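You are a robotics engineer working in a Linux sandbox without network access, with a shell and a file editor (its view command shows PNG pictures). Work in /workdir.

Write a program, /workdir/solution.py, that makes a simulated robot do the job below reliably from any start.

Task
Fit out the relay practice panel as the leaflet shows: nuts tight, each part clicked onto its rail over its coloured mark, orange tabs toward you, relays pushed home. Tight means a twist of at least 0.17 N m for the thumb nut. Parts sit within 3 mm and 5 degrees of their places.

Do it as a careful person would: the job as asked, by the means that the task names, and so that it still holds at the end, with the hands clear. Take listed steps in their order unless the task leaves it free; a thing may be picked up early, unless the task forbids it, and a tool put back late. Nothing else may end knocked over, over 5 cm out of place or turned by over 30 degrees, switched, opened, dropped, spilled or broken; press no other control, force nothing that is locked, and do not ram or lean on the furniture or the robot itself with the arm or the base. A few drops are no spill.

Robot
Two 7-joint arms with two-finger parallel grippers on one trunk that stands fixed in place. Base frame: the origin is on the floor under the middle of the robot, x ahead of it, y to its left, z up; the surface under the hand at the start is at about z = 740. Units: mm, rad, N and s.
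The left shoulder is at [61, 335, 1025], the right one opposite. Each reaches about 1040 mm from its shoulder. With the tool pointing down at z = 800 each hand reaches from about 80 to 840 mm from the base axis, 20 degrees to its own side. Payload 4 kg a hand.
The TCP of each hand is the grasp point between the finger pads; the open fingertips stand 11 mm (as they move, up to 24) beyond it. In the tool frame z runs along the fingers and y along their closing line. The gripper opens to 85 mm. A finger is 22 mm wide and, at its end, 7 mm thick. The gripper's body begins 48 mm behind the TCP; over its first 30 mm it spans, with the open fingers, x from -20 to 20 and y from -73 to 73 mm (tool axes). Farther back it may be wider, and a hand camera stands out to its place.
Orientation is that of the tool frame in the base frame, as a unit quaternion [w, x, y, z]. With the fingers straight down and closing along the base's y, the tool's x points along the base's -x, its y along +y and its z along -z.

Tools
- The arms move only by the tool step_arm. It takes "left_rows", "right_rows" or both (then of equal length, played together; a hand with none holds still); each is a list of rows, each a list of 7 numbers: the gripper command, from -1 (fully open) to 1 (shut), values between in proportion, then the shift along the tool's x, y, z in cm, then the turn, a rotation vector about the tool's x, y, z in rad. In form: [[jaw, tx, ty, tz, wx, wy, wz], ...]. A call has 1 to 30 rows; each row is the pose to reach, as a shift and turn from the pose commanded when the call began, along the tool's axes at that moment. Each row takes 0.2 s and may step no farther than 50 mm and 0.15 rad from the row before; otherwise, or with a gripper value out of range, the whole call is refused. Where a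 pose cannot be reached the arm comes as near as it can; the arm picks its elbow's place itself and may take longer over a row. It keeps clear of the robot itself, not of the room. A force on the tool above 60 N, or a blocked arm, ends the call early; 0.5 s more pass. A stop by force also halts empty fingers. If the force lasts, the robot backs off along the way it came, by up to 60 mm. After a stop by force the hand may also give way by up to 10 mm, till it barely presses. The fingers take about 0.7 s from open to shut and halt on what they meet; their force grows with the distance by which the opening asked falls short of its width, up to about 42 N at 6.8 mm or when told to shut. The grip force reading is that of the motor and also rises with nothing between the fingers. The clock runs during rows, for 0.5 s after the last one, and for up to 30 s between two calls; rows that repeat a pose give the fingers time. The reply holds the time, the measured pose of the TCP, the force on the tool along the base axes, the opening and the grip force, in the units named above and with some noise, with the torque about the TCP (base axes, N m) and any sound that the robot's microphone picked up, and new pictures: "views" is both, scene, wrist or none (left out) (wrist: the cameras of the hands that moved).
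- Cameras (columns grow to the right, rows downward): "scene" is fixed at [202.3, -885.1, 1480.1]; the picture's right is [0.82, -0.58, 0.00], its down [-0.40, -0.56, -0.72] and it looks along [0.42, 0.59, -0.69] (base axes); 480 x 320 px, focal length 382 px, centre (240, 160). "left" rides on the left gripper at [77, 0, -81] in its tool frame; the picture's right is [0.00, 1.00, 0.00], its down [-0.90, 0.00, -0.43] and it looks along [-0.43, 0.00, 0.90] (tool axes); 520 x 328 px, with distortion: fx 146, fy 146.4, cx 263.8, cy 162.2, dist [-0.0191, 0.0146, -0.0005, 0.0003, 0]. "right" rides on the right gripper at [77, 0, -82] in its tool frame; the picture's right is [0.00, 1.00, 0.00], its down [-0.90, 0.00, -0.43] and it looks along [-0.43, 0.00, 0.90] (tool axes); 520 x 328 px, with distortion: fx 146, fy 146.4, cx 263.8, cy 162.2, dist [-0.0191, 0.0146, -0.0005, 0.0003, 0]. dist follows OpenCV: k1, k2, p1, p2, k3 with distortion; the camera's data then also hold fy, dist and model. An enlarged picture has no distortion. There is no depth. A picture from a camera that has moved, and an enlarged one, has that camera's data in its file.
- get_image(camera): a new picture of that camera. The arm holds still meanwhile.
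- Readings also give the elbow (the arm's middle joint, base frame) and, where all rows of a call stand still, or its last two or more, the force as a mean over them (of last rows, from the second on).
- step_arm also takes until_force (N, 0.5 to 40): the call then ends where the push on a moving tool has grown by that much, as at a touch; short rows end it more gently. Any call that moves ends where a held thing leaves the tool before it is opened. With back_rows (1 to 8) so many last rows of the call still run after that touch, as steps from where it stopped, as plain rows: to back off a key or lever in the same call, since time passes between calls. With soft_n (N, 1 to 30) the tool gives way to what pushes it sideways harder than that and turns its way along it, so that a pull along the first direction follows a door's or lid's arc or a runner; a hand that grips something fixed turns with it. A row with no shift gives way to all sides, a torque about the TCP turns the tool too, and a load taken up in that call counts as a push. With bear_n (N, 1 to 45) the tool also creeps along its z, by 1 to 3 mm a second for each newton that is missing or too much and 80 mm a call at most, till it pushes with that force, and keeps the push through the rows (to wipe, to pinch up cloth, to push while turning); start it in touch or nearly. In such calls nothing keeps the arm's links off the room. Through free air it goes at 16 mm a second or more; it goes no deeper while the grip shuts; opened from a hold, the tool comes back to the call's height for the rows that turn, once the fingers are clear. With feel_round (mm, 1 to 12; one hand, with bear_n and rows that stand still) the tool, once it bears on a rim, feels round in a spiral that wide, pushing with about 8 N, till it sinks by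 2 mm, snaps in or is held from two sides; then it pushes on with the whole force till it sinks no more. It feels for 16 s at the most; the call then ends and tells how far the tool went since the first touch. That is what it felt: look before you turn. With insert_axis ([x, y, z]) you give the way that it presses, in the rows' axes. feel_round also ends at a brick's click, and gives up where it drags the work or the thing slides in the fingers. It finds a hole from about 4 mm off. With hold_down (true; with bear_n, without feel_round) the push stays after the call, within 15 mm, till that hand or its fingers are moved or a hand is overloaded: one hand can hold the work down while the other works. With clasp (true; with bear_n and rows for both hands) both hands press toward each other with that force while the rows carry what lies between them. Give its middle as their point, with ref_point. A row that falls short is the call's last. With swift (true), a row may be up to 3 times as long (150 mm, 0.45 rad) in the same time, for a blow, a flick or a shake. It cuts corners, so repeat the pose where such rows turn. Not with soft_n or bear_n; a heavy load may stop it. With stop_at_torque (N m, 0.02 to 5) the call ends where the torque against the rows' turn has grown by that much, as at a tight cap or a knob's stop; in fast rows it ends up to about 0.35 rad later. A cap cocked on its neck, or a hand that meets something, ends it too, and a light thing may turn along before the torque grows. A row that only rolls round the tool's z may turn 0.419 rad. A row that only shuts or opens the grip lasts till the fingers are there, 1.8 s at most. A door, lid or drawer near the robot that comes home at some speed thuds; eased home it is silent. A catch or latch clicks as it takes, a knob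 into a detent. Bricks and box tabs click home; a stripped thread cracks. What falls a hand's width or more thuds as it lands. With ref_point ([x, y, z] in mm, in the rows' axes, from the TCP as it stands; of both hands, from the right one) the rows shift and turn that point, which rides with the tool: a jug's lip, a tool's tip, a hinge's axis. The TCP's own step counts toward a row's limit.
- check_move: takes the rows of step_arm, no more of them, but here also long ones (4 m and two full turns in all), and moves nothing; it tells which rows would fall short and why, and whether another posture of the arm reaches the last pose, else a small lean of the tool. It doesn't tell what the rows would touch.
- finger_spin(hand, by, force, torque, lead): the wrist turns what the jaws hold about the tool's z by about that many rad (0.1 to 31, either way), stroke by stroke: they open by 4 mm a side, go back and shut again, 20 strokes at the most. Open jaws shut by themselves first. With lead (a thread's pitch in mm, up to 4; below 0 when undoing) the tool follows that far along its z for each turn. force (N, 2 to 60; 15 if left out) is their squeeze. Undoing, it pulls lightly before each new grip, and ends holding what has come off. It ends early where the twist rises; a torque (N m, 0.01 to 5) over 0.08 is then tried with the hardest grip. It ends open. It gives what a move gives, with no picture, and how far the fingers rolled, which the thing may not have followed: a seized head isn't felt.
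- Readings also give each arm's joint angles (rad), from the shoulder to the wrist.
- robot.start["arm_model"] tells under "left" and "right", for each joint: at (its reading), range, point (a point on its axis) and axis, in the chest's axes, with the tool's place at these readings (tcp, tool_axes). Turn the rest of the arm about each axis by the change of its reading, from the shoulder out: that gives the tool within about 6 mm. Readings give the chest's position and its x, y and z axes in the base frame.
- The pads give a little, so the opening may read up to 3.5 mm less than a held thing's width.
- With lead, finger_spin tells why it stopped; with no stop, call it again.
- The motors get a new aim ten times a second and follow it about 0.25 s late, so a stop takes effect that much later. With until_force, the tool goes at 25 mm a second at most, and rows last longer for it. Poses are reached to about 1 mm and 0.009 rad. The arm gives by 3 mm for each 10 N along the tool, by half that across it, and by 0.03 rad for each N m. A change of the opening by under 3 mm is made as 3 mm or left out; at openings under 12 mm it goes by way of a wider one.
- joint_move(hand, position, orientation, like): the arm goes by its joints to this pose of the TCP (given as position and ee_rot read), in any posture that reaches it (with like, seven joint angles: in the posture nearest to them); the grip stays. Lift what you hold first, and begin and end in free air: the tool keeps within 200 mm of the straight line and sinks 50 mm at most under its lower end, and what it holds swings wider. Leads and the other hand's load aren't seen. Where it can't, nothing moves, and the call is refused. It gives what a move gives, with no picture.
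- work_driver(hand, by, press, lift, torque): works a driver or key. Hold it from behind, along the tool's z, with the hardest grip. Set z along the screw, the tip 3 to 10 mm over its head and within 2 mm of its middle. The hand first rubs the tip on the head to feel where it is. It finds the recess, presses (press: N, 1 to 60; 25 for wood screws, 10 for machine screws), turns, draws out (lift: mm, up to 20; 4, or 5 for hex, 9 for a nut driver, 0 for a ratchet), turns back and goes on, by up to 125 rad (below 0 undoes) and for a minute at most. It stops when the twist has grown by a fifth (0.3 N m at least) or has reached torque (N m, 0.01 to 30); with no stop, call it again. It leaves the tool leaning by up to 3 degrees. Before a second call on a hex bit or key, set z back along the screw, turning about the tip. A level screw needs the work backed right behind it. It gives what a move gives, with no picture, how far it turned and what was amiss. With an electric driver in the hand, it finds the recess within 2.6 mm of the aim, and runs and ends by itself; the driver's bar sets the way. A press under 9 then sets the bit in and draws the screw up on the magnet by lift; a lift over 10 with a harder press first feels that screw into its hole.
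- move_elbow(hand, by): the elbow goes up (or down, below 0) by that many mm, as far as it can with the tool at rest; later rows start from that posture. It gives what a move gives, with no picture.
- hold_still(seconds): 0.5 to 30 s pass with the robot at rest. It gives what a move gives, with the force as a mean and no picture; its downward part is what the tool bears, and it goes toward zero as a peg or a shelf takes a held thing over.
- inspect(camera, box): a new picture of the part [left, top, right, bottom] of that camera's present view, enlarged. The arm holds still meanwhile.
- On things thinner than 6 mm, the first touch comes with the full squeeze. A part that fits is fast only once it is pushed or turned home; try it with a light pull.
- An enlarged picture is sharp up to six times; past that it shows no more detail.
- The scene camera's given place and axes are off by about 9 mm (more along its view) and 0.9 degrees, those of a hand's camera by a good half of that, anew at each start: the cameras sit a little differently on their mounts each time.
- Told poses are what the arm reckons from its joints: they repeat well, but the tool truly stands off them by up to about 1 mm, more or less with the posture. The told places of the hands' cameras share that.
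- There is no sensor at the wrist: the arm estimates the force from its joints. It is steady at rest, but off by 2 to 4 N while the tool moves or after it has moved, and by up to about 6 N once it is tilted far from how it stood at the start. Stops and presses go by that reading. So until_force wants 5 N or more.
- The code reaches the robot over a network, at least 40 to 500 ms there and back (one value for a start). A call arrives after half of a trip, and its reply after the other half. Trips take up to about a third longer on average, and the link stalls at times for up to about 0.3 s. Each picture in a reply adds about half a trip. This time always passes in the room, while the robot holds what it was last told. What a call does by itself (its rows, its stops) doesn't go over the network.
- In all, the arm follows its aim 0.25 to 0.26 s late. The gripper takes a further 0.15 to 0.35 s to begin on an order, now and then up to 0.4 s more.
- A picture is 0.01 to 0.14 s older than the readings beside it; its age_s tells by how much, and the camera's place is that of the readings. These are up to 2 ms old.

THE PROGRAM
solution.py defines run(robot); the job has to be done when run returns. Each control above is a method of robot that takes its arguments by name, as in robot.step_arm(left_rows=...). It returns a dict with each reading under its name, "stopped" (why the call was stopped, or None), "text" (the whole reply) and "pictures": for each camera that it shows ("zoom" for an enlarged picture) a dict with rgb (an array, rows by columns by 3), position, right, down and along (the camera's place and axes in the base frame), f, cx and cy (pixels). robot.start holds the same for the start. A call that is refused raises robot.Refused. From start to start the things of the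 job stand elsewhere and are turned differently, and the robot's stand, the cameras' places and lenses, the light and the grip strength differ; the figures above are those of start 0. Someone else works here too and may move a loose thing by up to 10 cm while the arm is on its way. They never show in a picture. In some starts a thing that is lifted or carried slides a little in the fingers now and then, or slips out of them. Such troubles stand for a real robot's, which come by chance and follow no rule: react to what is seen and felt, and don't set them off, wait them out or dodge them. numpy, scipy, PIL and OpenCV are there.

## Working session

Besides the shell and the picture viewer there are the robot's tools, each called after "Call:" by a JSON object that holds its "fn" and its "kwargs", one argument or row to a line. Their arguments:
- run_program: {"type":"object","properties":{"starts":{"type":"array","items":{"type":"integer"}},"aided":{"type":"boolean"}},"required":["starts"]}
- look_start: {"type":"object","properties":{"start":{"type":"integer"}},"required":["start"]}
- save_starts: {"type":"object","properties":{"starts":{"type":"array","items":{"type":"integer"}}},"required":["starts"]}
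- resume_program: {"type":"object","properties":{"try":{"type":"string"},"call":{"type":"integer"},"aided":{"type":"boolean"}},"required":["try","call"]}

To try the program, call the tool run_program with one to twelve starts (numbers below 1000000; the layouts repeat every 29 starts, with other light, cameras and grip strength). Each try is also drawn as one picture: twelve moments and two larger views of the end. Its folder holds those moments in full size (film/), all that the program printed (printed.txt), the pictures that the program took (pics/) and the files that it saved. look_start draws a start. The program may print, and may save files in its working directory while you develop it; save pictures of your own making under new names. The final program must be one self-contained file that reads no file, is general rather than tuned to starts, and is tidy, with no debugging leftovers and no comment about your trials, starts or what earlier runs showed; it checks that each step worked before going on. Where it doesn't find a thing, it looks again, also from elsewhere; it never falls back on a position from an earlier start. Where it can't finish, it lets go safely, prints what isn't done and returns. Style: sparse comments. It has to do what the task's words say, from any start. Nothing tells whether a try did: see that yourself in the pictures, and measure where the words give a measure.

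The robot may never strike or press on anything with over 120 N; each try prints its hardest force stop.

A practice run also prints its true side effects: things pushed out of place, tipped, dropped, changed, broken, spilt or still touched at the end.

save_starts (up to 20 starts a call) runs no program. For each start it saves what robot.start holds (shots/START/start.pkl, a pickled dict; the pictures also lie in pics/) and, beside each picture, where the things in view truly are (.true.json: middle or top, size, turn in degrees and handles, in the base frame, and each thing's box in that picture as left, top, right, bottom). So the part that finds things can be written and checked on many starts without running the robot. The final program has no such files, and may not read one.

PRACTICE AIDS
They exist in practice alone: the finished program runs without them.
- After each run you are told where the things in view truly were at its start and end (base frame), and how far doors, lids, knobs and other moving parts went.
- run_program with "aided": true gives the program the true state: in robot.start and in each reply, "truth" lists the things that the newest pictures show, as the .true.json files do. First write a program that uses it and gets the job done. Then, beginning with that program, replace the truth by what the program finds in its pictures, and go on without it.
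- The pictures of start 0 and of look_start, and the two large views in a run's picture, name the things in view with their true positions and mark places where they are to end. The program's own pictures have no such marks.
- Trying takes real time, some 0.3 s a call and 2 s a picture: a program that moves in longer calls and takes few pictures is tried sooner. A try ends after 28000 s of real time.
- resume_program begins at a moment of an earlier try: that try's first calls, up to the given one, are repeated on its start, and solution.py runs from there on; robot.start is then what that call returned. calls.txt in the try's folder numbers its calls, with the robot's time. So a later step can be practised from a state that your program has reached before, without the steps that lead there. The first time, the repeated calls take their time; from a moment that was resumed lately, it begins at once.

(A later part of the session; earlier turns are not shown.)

Call:
{"fn": "run_program", "kwargs": {
  "starts": [3,5,6,8,10,11,15,20],
  "aided": true
}}

```text
start 3: the program ran to its end; ended at 835 s after 406 calls; force stops 0; side effects: none; picture: runs/023_start3/film.png
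truly, at the start (base frame, mm): perforated plate middle [505.0, -6.0, 760.0], turned -94.0 degrees; mounting rail middle [492.0, 203.0, 760.0], turned -9.0 degrees; mounting rail middle [503.0, 272.0, 760.0], turned -9.0 degrees; thumb nut middle [334.0, 420.0, 749.0], turned -169.0 degrees; thumb nut middle [317.0, 522.0, 749.0], turned 29.0 degrees; thumb nut middle [352.0, 277.0, 749.0], turned -157.0 degrees; thumb nut middle [504.0, 432.0, 749.0], turned 41.0 degrees; wide black relay base middle [346.0, -129.0, 754.0], turned -15.0 degrees; narrow black relay base middle [568.0, -202.0, 751.0], turned 108.0 degrees; grey relay base middle [388.0, -468.0, 754.0], turned 149.0 degrees; blue relay base middle [420.0, -224.0, 751.0], turned -176.0 degrees; circuit breaker middle [534.0, 350.0, 778.0], turned -88.0 degrees; earth bar middle [598.0, 410.0, 748.0], turned -92.0 degrees; grey terminal block middle [635.0, -186.0, 746.0], turned -29.0 degrees; blue terminal block middle [552.0, -475.0, 746.0], turned 11.0 degrees; red terminal block middle [395.0, -331.0, 746.0], turned -14.0 degrees
truly, at the end (base frame, mm): perforated plate middle [504.0, -2.0, 760.0], turned -94.0 degrees; mounting rail middle [653.0, 253.0, 744.0], turned 90.0 degrees; mounting rail middle [583.0, 12.0, 764.0], turned 89.0 degrees; thumb nut middle [334.0, 420.0, 749.0], turned -169.0 degrees; thumb nut middle [317.0, 522.0, 749.0], turned 29.0 degrees; thumb nut middle [352.0, 277.0, 749.0], turned -157.0 degrees; thumb nut middle [504.0, 432.0, 749.0], turned 41.0 degrees; wide black relay base middle [346.0, -129.0, 754.0], turned -15.0 degrees; narrow black relay base middle [567.0, -202.0, 751.0], turned 108.0 degrees; grey relay base middle [388.0, -468.0, 754.0],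 turned 149.0 degrees; blue relay base middle [420.0, -224.0, 751.0], turned -176.0 degrees; circuit breaker middle [534.0, 350.0, 778.0], turned -88.0 degrees; earth bar middle [598.0, 410.0, 748.0], turned -92.0 degrees; grey terminal block middle [665.0, -223.0, 746.0], turned 0.0 degrees; blue terminal block middle [552.0, -475.0, 746.0], turned 11.0 degrees; red terminal block middle [395.0, -331.0, 746.0], turned -14.0 degrees
Stopped: rail. Not done: fit the rail; fit the rail; fit the thumb nut; fit the thumb nut; fit the thumb nut; fit the thumb nut; fit the circuit breaker; fit the earth bar; fit the red block; fit the grey block; fit the grey block; fit the blue block; fit the narrow black base; fit the blue base; fit the wide black base; fit the grey base; fit the clear relay; fit the clear relay; fit the amber relay; fit the timer; turn the orange tabs toward the robot

start 5: the program ran to its end; ended at 566 s after 276 calls; force stops 0; side effects: none; picture: runs/023_start5/film.png
truly, at the start (base frame, mm): perforated plate middle [478.0, -25.0, 760.0], turned -89.0 degrees; mounting rail middle [478.0, 179.0, 760.0], turned -12.0 degrees; mounting rail middle [493.0, 247.0, 760.0], turned -12.0 degrees; thumb nut middle [691.0, 303.0, 749.0], turned 153.0 degrees; thumb nut middle [462.0, 454.0, 749.0], turned -170.0 degrees; thumb nut middle [521.0, 508.0, 749.0], turned -77.0 degrees; thumb nut middle [314.0, 219.0, 749.0], turned 24.0 degrees; wide black relay base middle [323.0, -107.0, 754.0], turned 162.0 degrees; narrow black relay base middle [307.0, 78.0, 751.0], turned -32.0 degrees; grey relay base middle [322.0, -384.0, 754.0], turned -3.0 degrees; blue relay base middle [343.0, -504.0, 751.0], turned 164.0 degrees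; circuit breaker middle [593.0, 378.0, 778.0], turned -104.0 degrees; earth bar middle [357.0, 499.0, 748.0], turned 94.0 degrees; grey terminal block middle [572.0, -323.0, 746.0], turned 49.0 degrees; blue terminal block middle [400.0, -397.0, 746.0], turned 24.0 degrees; red terminal block middle [368.0, -204.0, 746.0], turned -167.0 degrees
truly, at the end (base frame, mm): perforated plate middle [478.0, -25.0, 760.0], turned -89.0 degrees; mounting rail middle [449.0, 7.0, 766.0], turned 88.0 degrees; mounting rail middle [524.0, -24.0, 767.0], turned -89.0 degrees; thumb nut middle [691.0, 303.0, 749.0], turned 153.0 degrees; thumb nut middle [462.0, 454.0, 749.0], turned -170.0 degrees; thumb nut middle [521.0, 508.0, 749.0], turned -77.0 degrees; thumb nut middle [314.0, 219.0, 749.0], turned 24.0 degrees; wide black relay base middle [323.0, -107.0, 754.0], turned 162.0 degrees; narrow black relay base middle [307.0, 78.0, 751.0], turned -32.0 degrees; grey relay base middle [322.0, -384.0, 754.0], turned -3.0 degrees; blue relay base middle [343.0, -504.0, 751.0], turned 164.0 degrees; circuit breaker middle [593.0, 378.0, 778.0], turned -104.0 degrees; earth bar middle [357.0, 499.0, 748.0], turned 94.0 degrees; grey terminal block middle [572.0, -323.0, 746.0], turned 49.0 degrees; blue terminal block middle [400.0, -397.0, 746.0], turned 24.0 degrees; red terminal block middle [368.0, -204.0, 746.0], turned -167.0 degrees
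Stopped: rail. Not done: fit the rail; fit the thumb nut; fit the thumb nut; fit the thumb nut; fit the thumb nut; fit the circuit breaker; fit the earth bar; fit the red block; fit the grey block; fit the grey block; fit the blue block; fit the narrow black base; fit the blue base; fit the wide black base; fit the grey base; fit the clear relay; fit the clear relay; fit the amber relay; fit the timer; turn the orange tabs toward the robot

start 6: the program ran to its end; ended at 5797 s after 2594 calls; force stops 0; side effects: kit timer on the floor; picture: runs/023_start6/film.png
truly, at the start (base frame, mm): perforated plate middle [630.0, -101.0, 760.0], turned -87.0 degrees; mounting rail middle [635.0, 91.0, 760.0], turned -2.0 degrees; mounting rail middle [637.0, 161.0, 760.0], turned -2.0 degrees; thumb nut middle [797.0, 84.0, 749.0], turned -72.0 degrees; thumb nut middle [608.0, 443.0, 749.0], turned 48.0 degrees; thumb nut middle [505.0, 246.0, 749.0], turned 10.0 degrees; thumb nut middle [490.0, 13.0, 749.0], turned -11.0 degrees; wide black relay base middle [479.0, -192.0, 754.0], turned 17.0 degrees; narrow black relay base middle [519.0, -280.0, 754.0], turned -102.0 degrees; grey relay base middle [649.0, -579.0, 754.0], turned -146.0 degrees; blue relay base middle [538.0, -338.0, 754.0], turned -74.0 degrees; circuit breaker middle [649.0, 284.0, 778.0], turned -60.0 degrees; earth bar middle [743.0, 282.0, 748.0], turned -137.0 degrees; grey terminal block middle [743.0, -288.0, 746.0], turned -57.0 degrees; blue terminal block middle [790.0, -367.0, 746.0], turned -113.0 degrees; red terminal block middle [566.0, -441.0, 746.0], turned 131.0 degrees
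truly, at the end (base frame, mm): perforated plate middle [632.0, -101.0, 760.0], turned -88.0 degrees; mounting rail middle [679.0, -99.0, 767.0], turned 92.0 degrees; mounting rail middle [586.0, -102.0, 767.0], turned 92.0 degrees; thumb nut middle [684.0, -207.0, 779.0], turned -26.0 degrees; thumb nut middle [675.0, 9.0, 779.0], turned 175.0 degrees; thumb nut middle [580.0, 84.0, 750.0], turned -47.0 degrees; thumb nut middle [581.0, 5.0, 779.0], turned -140.0 degrees; wide black relay base middle [612.0, -150.0, 779.0], turned -92.0 degrees; narrow black relay base middle [580.0, -35.0, 777.0], turned -88.0 degrees; grey relay base middle [547.0, -303.0, 754.0], turned 0.0 degrees; blue relay base middle [581.0, -78.0, 777.0], turned -88.0 degrees; circuit breaker middle [676.0, -29.0, 801.0], turned -88.0 degrees; earth bar middle [682.0, -165.0, 782.0], turned 92.0 degrees; grey terminal block middle [679.0, -93.0, 786.0], turned 92.0 degrees; blue terminal block middle [680.0, -119.0, 786.0], turned 93.0 degrees; red terminal block middle [678.0, -80.0, 786.0], turned -88.0 degrees
The panel is fitted out.

start 8: the program ran to its end; ended at 647 s after 328 calls; force stops 0; side effects: none; picture: runs/023_start8/film.png
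truly, at the start (base frame, mm): perforated plate middle [447.0, -76.0, 760.0], turned -178.0 degrees; mounting rail middle [471.0, 114.0, 760.0], turned 21.0 degrees; mounting rail middle [445.0, 179.0, 760.0], turned 21.0 degrees; thumb nut middle [420.0, 375.0, 749.0], turned 78.0 degrees; thumb nut middle [468.0, 372.0, 749.0], turned 171.0 degrees; thumb nut middle [294.0, 186.0, 749.0], turned 59.0 degrees; thumb nut middle [484.0, 438.0, 749.0], turned -97.0 degrees; wide black relay base middle [339.0, -506.0, 754.0], turned 86.0 degrees; narrow black relay base middle [593.0, -478.0, 751.0], turned -4.0 degrees; grey relay base middle [352.0, -237.0, 754.0], turned -116.0 degrees; blue relay base middle [415.0, -376.0, 751.0], turned 158.0 degrees; circuit breaker middle [449.0, 276.0, 778.0], turned -91.0 degrees; earth bar middle [671.0, 203.0, 748.0], turned 113.0 degrees; grey terminal block middle [625.0, -146.0, 746.0], turned 99.0 degrees; blue terminal block middle [331.0, -348.0, 746.0], turned -51.0 degrees; red terminal block middle [661.0, -539.0, 746.0], turned -176.0 degrees
truly, at the end (base frame, mm): perforated plate middle [447.0, -76.0, 760.0], turned -178.0 degrees; mounting rail middle [644.0, 27.0, 744.0], turned 90.0 degrees; mounting rail middle [466.0, -153.0, 764.0], turned 0.0 degrees; thumb nut middle [420.0, 375.0, 749.0], turned 78.0 degrees; thumb nut middle [468.0, 372.0, 749.0], turned 171.0 degrees; thumb nut middle [294.0, 186.0, 749.0], turned 59.0 degrees; thumb nut middle [484.0, 438.0, 749.0], turned -97.0 degrees; wide black relay base middle [339.0, -506.0, 754.0], turned 86.0 degrees; narrow black relay base middle [593.0, -478.0, 751.0], turned -4.0 degrees; grey relay base middle [352.0, -237.0, 754.0], turned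 -116.0 degrees; blue relay base middle [415.0, -376.0, 751.0], turned 158.0 degrees; circuit breaker middle [449.0, 276.0, 778.0], turned -91.0 degrees; earth bar middle [671.0, 203.0, 748.0], turned 113.0 degrees; grey terminal block middle [625.0, -146.0, 746.0], turned 99.0 degrees; blue terminal block middle [331.0, -348.0, 746.0], turned -51.0 degrees; red terminal block middle [661.0, -539.0, 746.0], turned -176.0 degrees
Stopped: rail. Not done: fit the rail; fit the rail; fit the thumb nut; fit the thumb nut; fit the thumb nut; fit the thumb nut; fit the circuit breaker; fit the earth bar; fit the red block; fit the grey block; fit the grey block; fit the blue block; fit the narrow black base; fit the blue base; fit the wide black base; fit the grey base; fit the clear relay; fit the clear relay; fit the amber relay; fit the timer; turn the orange tabs toward the robot

start 10: the program ran to its end; ended at 484 s after 256 calls; force stops 0; side effects: none; picture: runs/023_start10/film.png
truly, at the start (base frame, mm): perforated plate middle [530.0, 90.0, 760.0], turned -90.0 degrees; mounting rail middle [556.0, 271.0, 760.0], turned 4.0 degrees; mounting rail middle [551.0, 341.0, 760.0], turned 4.0 degrees; thumb nut middle [415.0, 604.0, 749.0], turned -38.0 degrees; thumb nut middle [387.0, 386.0, 749.0], turned 148.0 degrees; thumb nut middle [543.0, 582.0, 749.0], turned 142.0 degrees; thumb nut middle [606.0, 413.0, 749.0], turned 70.0 degrees; wide black relay base middle [723.0, -340.0, 754.0], turned 53.0 degrees; narrow black relay base middle [367.0, 6.0, 751.0], turned -19.0 degrees; grey relay base middle [391.0, -280.0, 754.0], turned -104.0 degrees; blue relay base middle [449.0, -181.0, 751.0], turned -72.0 degrees; circuit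 breaker middle [610.0, 483.0, 778.0], turned -63.0 degrees; earth bar middle [487.0, 477.0, 748.0], turned -170.0 degrees; grey terminal block middle [625.0, -163.0, 746.0], turned -158.0 degrees; blue terminal block middle [709.0, -178.0, 746.0], turned -21.0 degrees; red terminal block middle [397.0, -393.0, 746.0], turned -79.0 degrees
truly, at the end (base frame, mm): perforated plate middle [530.0, 90.0, 760.0], turned -90.0 degrees; mounting rail middle [544.0, 81.0, 764.0], turned 92.0 degrees; mounting rail middle [683.0, 436.0, 744.0], turned 90.0 degrees; thumb nut middle [415.0, 604.0, 749.0], turned -38.0 degrees; thumb nut middle [387.0, 386.0, 749.0], turned 148.0 degrees; thumb nut middle [543.0, 582.0, 749.0], turned 142.0 degrees; thumb nut middle [606.0, 413.0, 749.0], turned 70.0 degrees; wide black relay base middle [723.0, -340.0, 754.0], turned 53.0 degrees; narrow black relay base middle [367.0, 6.0, 751.0], turned -19.0 degrees; grey relay base middle [391.0, -280.0, 754.0], turned -104.0 degrees; blue relay base middle [449.0, -181.0, 751.0], turned -72.0 degrees; circuit breaker middle [610.0, 483.0, 778.0], turned -63.0 degrees; earth bar middle [487.0, 477.0, 748.0], turned -170.0 degrees; grey terminal block middle [625.0, -163.0, 746.0], turned -158.0 degrees; blue terminal block middle [709.0, -178.0, 746.0], turned -21.0 degrees; red terminal block middle [397.0, -393.0, 746.0], turned -79.0 degrees
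Stopped: rail. Not done: fit the rail; fit the rail; fit the thumb nut; fit the thumb nut; fit the thumb nut; fit the thumb nut; fit the circuit breaker; fit the earth bar; fit the red block; fit the grey block; fit the grey block; fit the blue block; fit the narrow black base; fit the blue base; fit the wide black base; fit the grey base; fit the clear relay; fit the clear relay; fit the amber relay; fit the timer; turn the orange tabs toward the robot

start 11: the program ran to its end; ended at 810 s after 435 calls; force stops 0; side effects: none; picture: runs/023_start11/film.png
truly, at the start (base frame, mm): perforated plate middle [599.0, -7.0, 760.0], turned -10.0 degrees; mounting rail middle [561.0, 205.0, 760.0], turned 5.0 degrees; mounting rail middle [556.0, 274.0, 760.0], turned 5.0 degrees; thumb nut middle [566.0, 414.0, 749.0], turned -141.0 degrees; thumb nut middle [486.0, 510.0, 749.0], turned 103.0 degrees; thumb nut middle [402.0, 275.0, 749.0], turned 104.0 degrees; thumb nut middle [399.0, 123.0, 749.0], turned 111.0 degrees; wide black relay base middle [465.0, -381.0, 754.0], turned 30.0 degrees; narrow black relay base middle [404.0, -118.0, 751.0], turned 15.0 degrees; grey relay base middle [478.0, -485.0, 754.0], turned -154.0 degrees; blue relay base middle [396.0, -436.0, 751.0], turned -4.0 degrees; circuit breaker middle [708.0, 334.0, 778.0], turned -79.0 degrees; earth bar middle [483.0, 430.0, 748.0], turned -149.0 degrees; grey terminal block middle [680.0, -335.0, 746.0], turned -125.0 degrees; blue terminal block middle [682.0, -496.0, 746.0], turned -160.0 degrees; red terminal block middle [814.0, -241.0, 746.0], turned 1.0 degrees
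truly, at the end (base frame, mm): perforated plate middle [598.0, -7.0, 760.0], turned -10.0 degrees; mounting rail middle [652.0, 408.0, 744.0], turned 45.0 degrees; mounting rail middle [635.0, 56.0, 766.0], turned 170.0 degrees; thumb nut middle [566.0, 414.0, 749.0], turned -141.0 degrees; thumb nut middle [486.0, 510.0, 749.0], turned 103.0 degrees; thumb nut middle [402.0, 275.0, 749.0], turned 104.0 degrees; thumb nut middle [399.0, 123.0, 749.0], turned 111.0 degrees; wide black relay base middle [465.0, -381.0, 754.0], turned 30.0 degrees; narrow black relay base middle [404.0, -118.0, 751.0], turned 15.0 degrees; grey relay base middle [478.0, -485.0, 754.0], turned -154.0 degrees; blue relay base middle [396.0, -436.0, 751.0], turned -4.0 degrees; circuit breaker middle [708.0, 334.0, 778.0], turned -79.0 degrees; earth bar middle [483.0, 430.0, 748.0], turned -149.0 degrees; grey terminal block middle [680.0, -335.0, 746.0], turned -125.0 degrees; blue terminal block middle [682.0, -496.0, 746.0], turned -160.0 degrees; red terminal block middle [814.0, -241.0, 746.0], turned 1.0 degrees
Stopped: rail. Not done: fit the rail; fit the rail; fit the thumb nut; fit the thumb nut; fit the thumb nut; fit the thumb nut; fit the circuit breaker; fit the earth bar; fit the red block; fit the grey block; fit the grey block; fit the blue block; fit the narrow black base; fit the blue base; fit the wide black base; fit the grey base; fit the clear relay; fit the clear relay; fit the amber relay; fit the timer; turn the orange tabs toward the robot

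start 15: the program ran to its end; ended at 596 s after 257 calls; force stops 0; side effects: none; picture: runs/023_start15/film.png
truly, at the start (base frame, mm): perforated plate middle [619.0, 74.0, 760.0], turned -178.0 degrees; mounting rail middle [592.0, 245.0, 760.0], turned 4.0 degrees; mounting rail middle [587.0, 315.0, 760.0], turned 4.0 degrees; thumb nut middle [648.0, 570.0, 749.0], turned -177.0 degrees; thumb nut middle [440.0, 210.0, 749.0], turned -63.0 degrees; thumb nut middle [443.0, 133.0, 749.0], turned 142.0 degrees; thumb nut middle [604.0, 399.0, 749.0], turned -23.0 degrees; wide black relay base middle [674.0, -274.0, 754.0], turned -89.0 degrees; narrow black relay base middle [480.0, -403.0, 751.0], turned -86.0 degrees; grey relay base middle [559.0, -451.0, 754.0], turned 7.0 degrees; blue relay base middle [445.0, -25.0, 751.0], turned 158.0 degrees; circuit breaker middle [529.0, 419.0, 778.0], turned -120.0 degrees; earth bar middle [412.0, 454.0, 748.0], turned -136.0 degrees; grey terminal block middle [717.0, -88.0, 746.0], turned 70.0 degrees; blue terminal block middle [507.0, -192.0, 746.0], turned 11.0 degrees; red terminal block middle [769.0, -218.0, 746.0], turned -106.0 degrees
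truly, at the end (base frame, mm): perforated plate middle [619.0, 74.0, 760.0], turned -178.0 degrees; mounting rail middle [620.0, 65.0, 764.0], turned 2.0 degrees; mounting rail middle [621.0, 26.0, 767.0], turned -178.0 degrees; thumb nut middle [648.0, 570.0, 749.0], turned -177.0 degrees; thumb nut middle [440.0, 210.0, 749.0], turned -63.0 degrees; thumb nut middle [443.0, 133.0, 749.0], turned 142.0 degrees; thumb nut middle [604.0, 399.0, 749.0], turned -23.0 degrees; wide black relay base middle [674.0, -274.0, 754.0], turned -89.0 degrees; narrow black relay base middle [480.0, -403.0, 751.0], turned -86.0 degrees; grey relay base middle [559.0, -451.0, 754.0], turned 7.0 degrees; blue relay base middle [445.0, -25.0, 751.0], turned 158.0 degrees; circuit breaker middle [529.0, 419.0, 778.0], turned -120.0 degrees; earth bar middle [412.0, 454.0, 748.0], turned -136.0 degrees; grey terminal block middle [717.0, -88.0, 746.0], turned 70.0 degrees; blue terminal block middle [507.0, -192.0, 746.0], turned 11.0 degrees; red terminal block middle [769.0, -218.0, 746.0], turned -106.0 degrees
Stopped: rail. Not done: fit the rail; fit the thumb nut; fit the thumb nut; fit the thumb nut; fit the thumb nut; fit the circuit breaker; fit the earth bar; fit the red block; fit the grey block; fit the grey block; fit the blue block; fit the narrow black base; fit the blue base; fit the wide black base; fit the grey base; fit the clear relay; fit the clear relay; fit the amber relay; fit the timer; turn the orange tabs toward the robot

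start 20: the program ran to its end; ended at 604 s after 294 calls; force stops 0; side effects: none; picture: runs/023_start20/film.png
truly, at the start (base frame, mm): perforated plate middle [669.0, -40.0, 760.0], turned 89.0 degrees; mounting rail middle [623.0, 143.0, 760.0], turned -3.0 degrees; mounting rail middle [627.0, 213.0, 760.0], turned -3.0 degrees; thumb nut middle [502.0, 376.0, 749.0], turned 22.0 degrees; thumb nut middle [818.0, 307.0, 749.0], turned 42.0 degrees; thumb nut middle [678.0, 408.0, 749.0], turned 96.0 degrees; thumb nut middle [477.0, 279.0, 749.0], turned 83.0 degrees; wide black relay base middle [660.0, -571.0, 754.0], turned -123.0 degrees; narrow black relay base middle [495.0, 1.0, 751.0], turned -144.0 degrees; grey relay base middle [508.0, -309.0, 754.0], turned 78.0 degrees; blue relay base middle [769.0, -550.0, 751.0], turned -17.0 degrees; circuit breaker middle [717.0, 300.0, 778.0], turned -115.0 degrees; earth bar middle [582.0, 321.0, 748.0], turned 161.0 degrees; grey terminal block middle [500.0, -415.0, 746.0], turned -166.0 degrees; blue terminal block middle [738.0, -303.0, 746.0], turned -173.0 degrees; red terminal block middle [821.0, -400.0, 746.0], turned 133.0 degrees
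truly, at the end (base frame, mm): perforated plate middle [669.0, -40.0, 760.0], turned 89.0 degrees; mounting rail middle [574.0, 426.0, 744.0], turned -45.0 degrees; mounting rail middle [591.0, -6.0, 765.0], turned 94.0 degrees; thumb nut middle [502.0, 376.0, 749.0], turned 22.0 degrees; thumb nut middle [818.0, 307.0, 749.0], turned 42.0 degrees; thumb nut middle [678.0, 408.0, 749.0], turned 96.0 degrees; thumb nut middle [477.0, 279.0, 749.0], turned 83.0 degrees; wide black relay base middle [660.0, -571.0, 754.0], turned -123.0 degrees; narrow black relay base middle [495.0, 1.0, 751.0], turned -144.0 degrees; grey relay base middle [508.0, -309.0, 754.0], turned 78.0 degrees; blue relay base middle [769.0, -550.0, 751.0], turned -17.0 degrees; circuit breaker middle [717.0, 300.0, 778.0], turned -115.0 degrees; earth bar middle [582.0, 321.0, 748.0], turned 161.0 degrees; grey terminal block middle [500.0, -415.0, 746.0], turned -166.0 degrees; blue terminal block middle [738.0, -303.0, 746.0], turned -173.0 degrees; red terminal block middle [821.0, -400.0, 746.0], turned 133.0 degrees
Stopped: rail. Not done: fit the rail; fit the rail; fit the thumb nut; fit the thumb nut; fit the thumb nut; fit the thumb nut; fit the circuit breaker; fit the earth bar; fit the red block; fit the grey block; fit the grey block; fit the blue block; fit the narrow black base; fit the blue base; fit the wide black base; fit the grey base; fit the clear relay; fit the clear relay; fit the amber relay; fit the timer; turn the orange tabs toward the robot
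```

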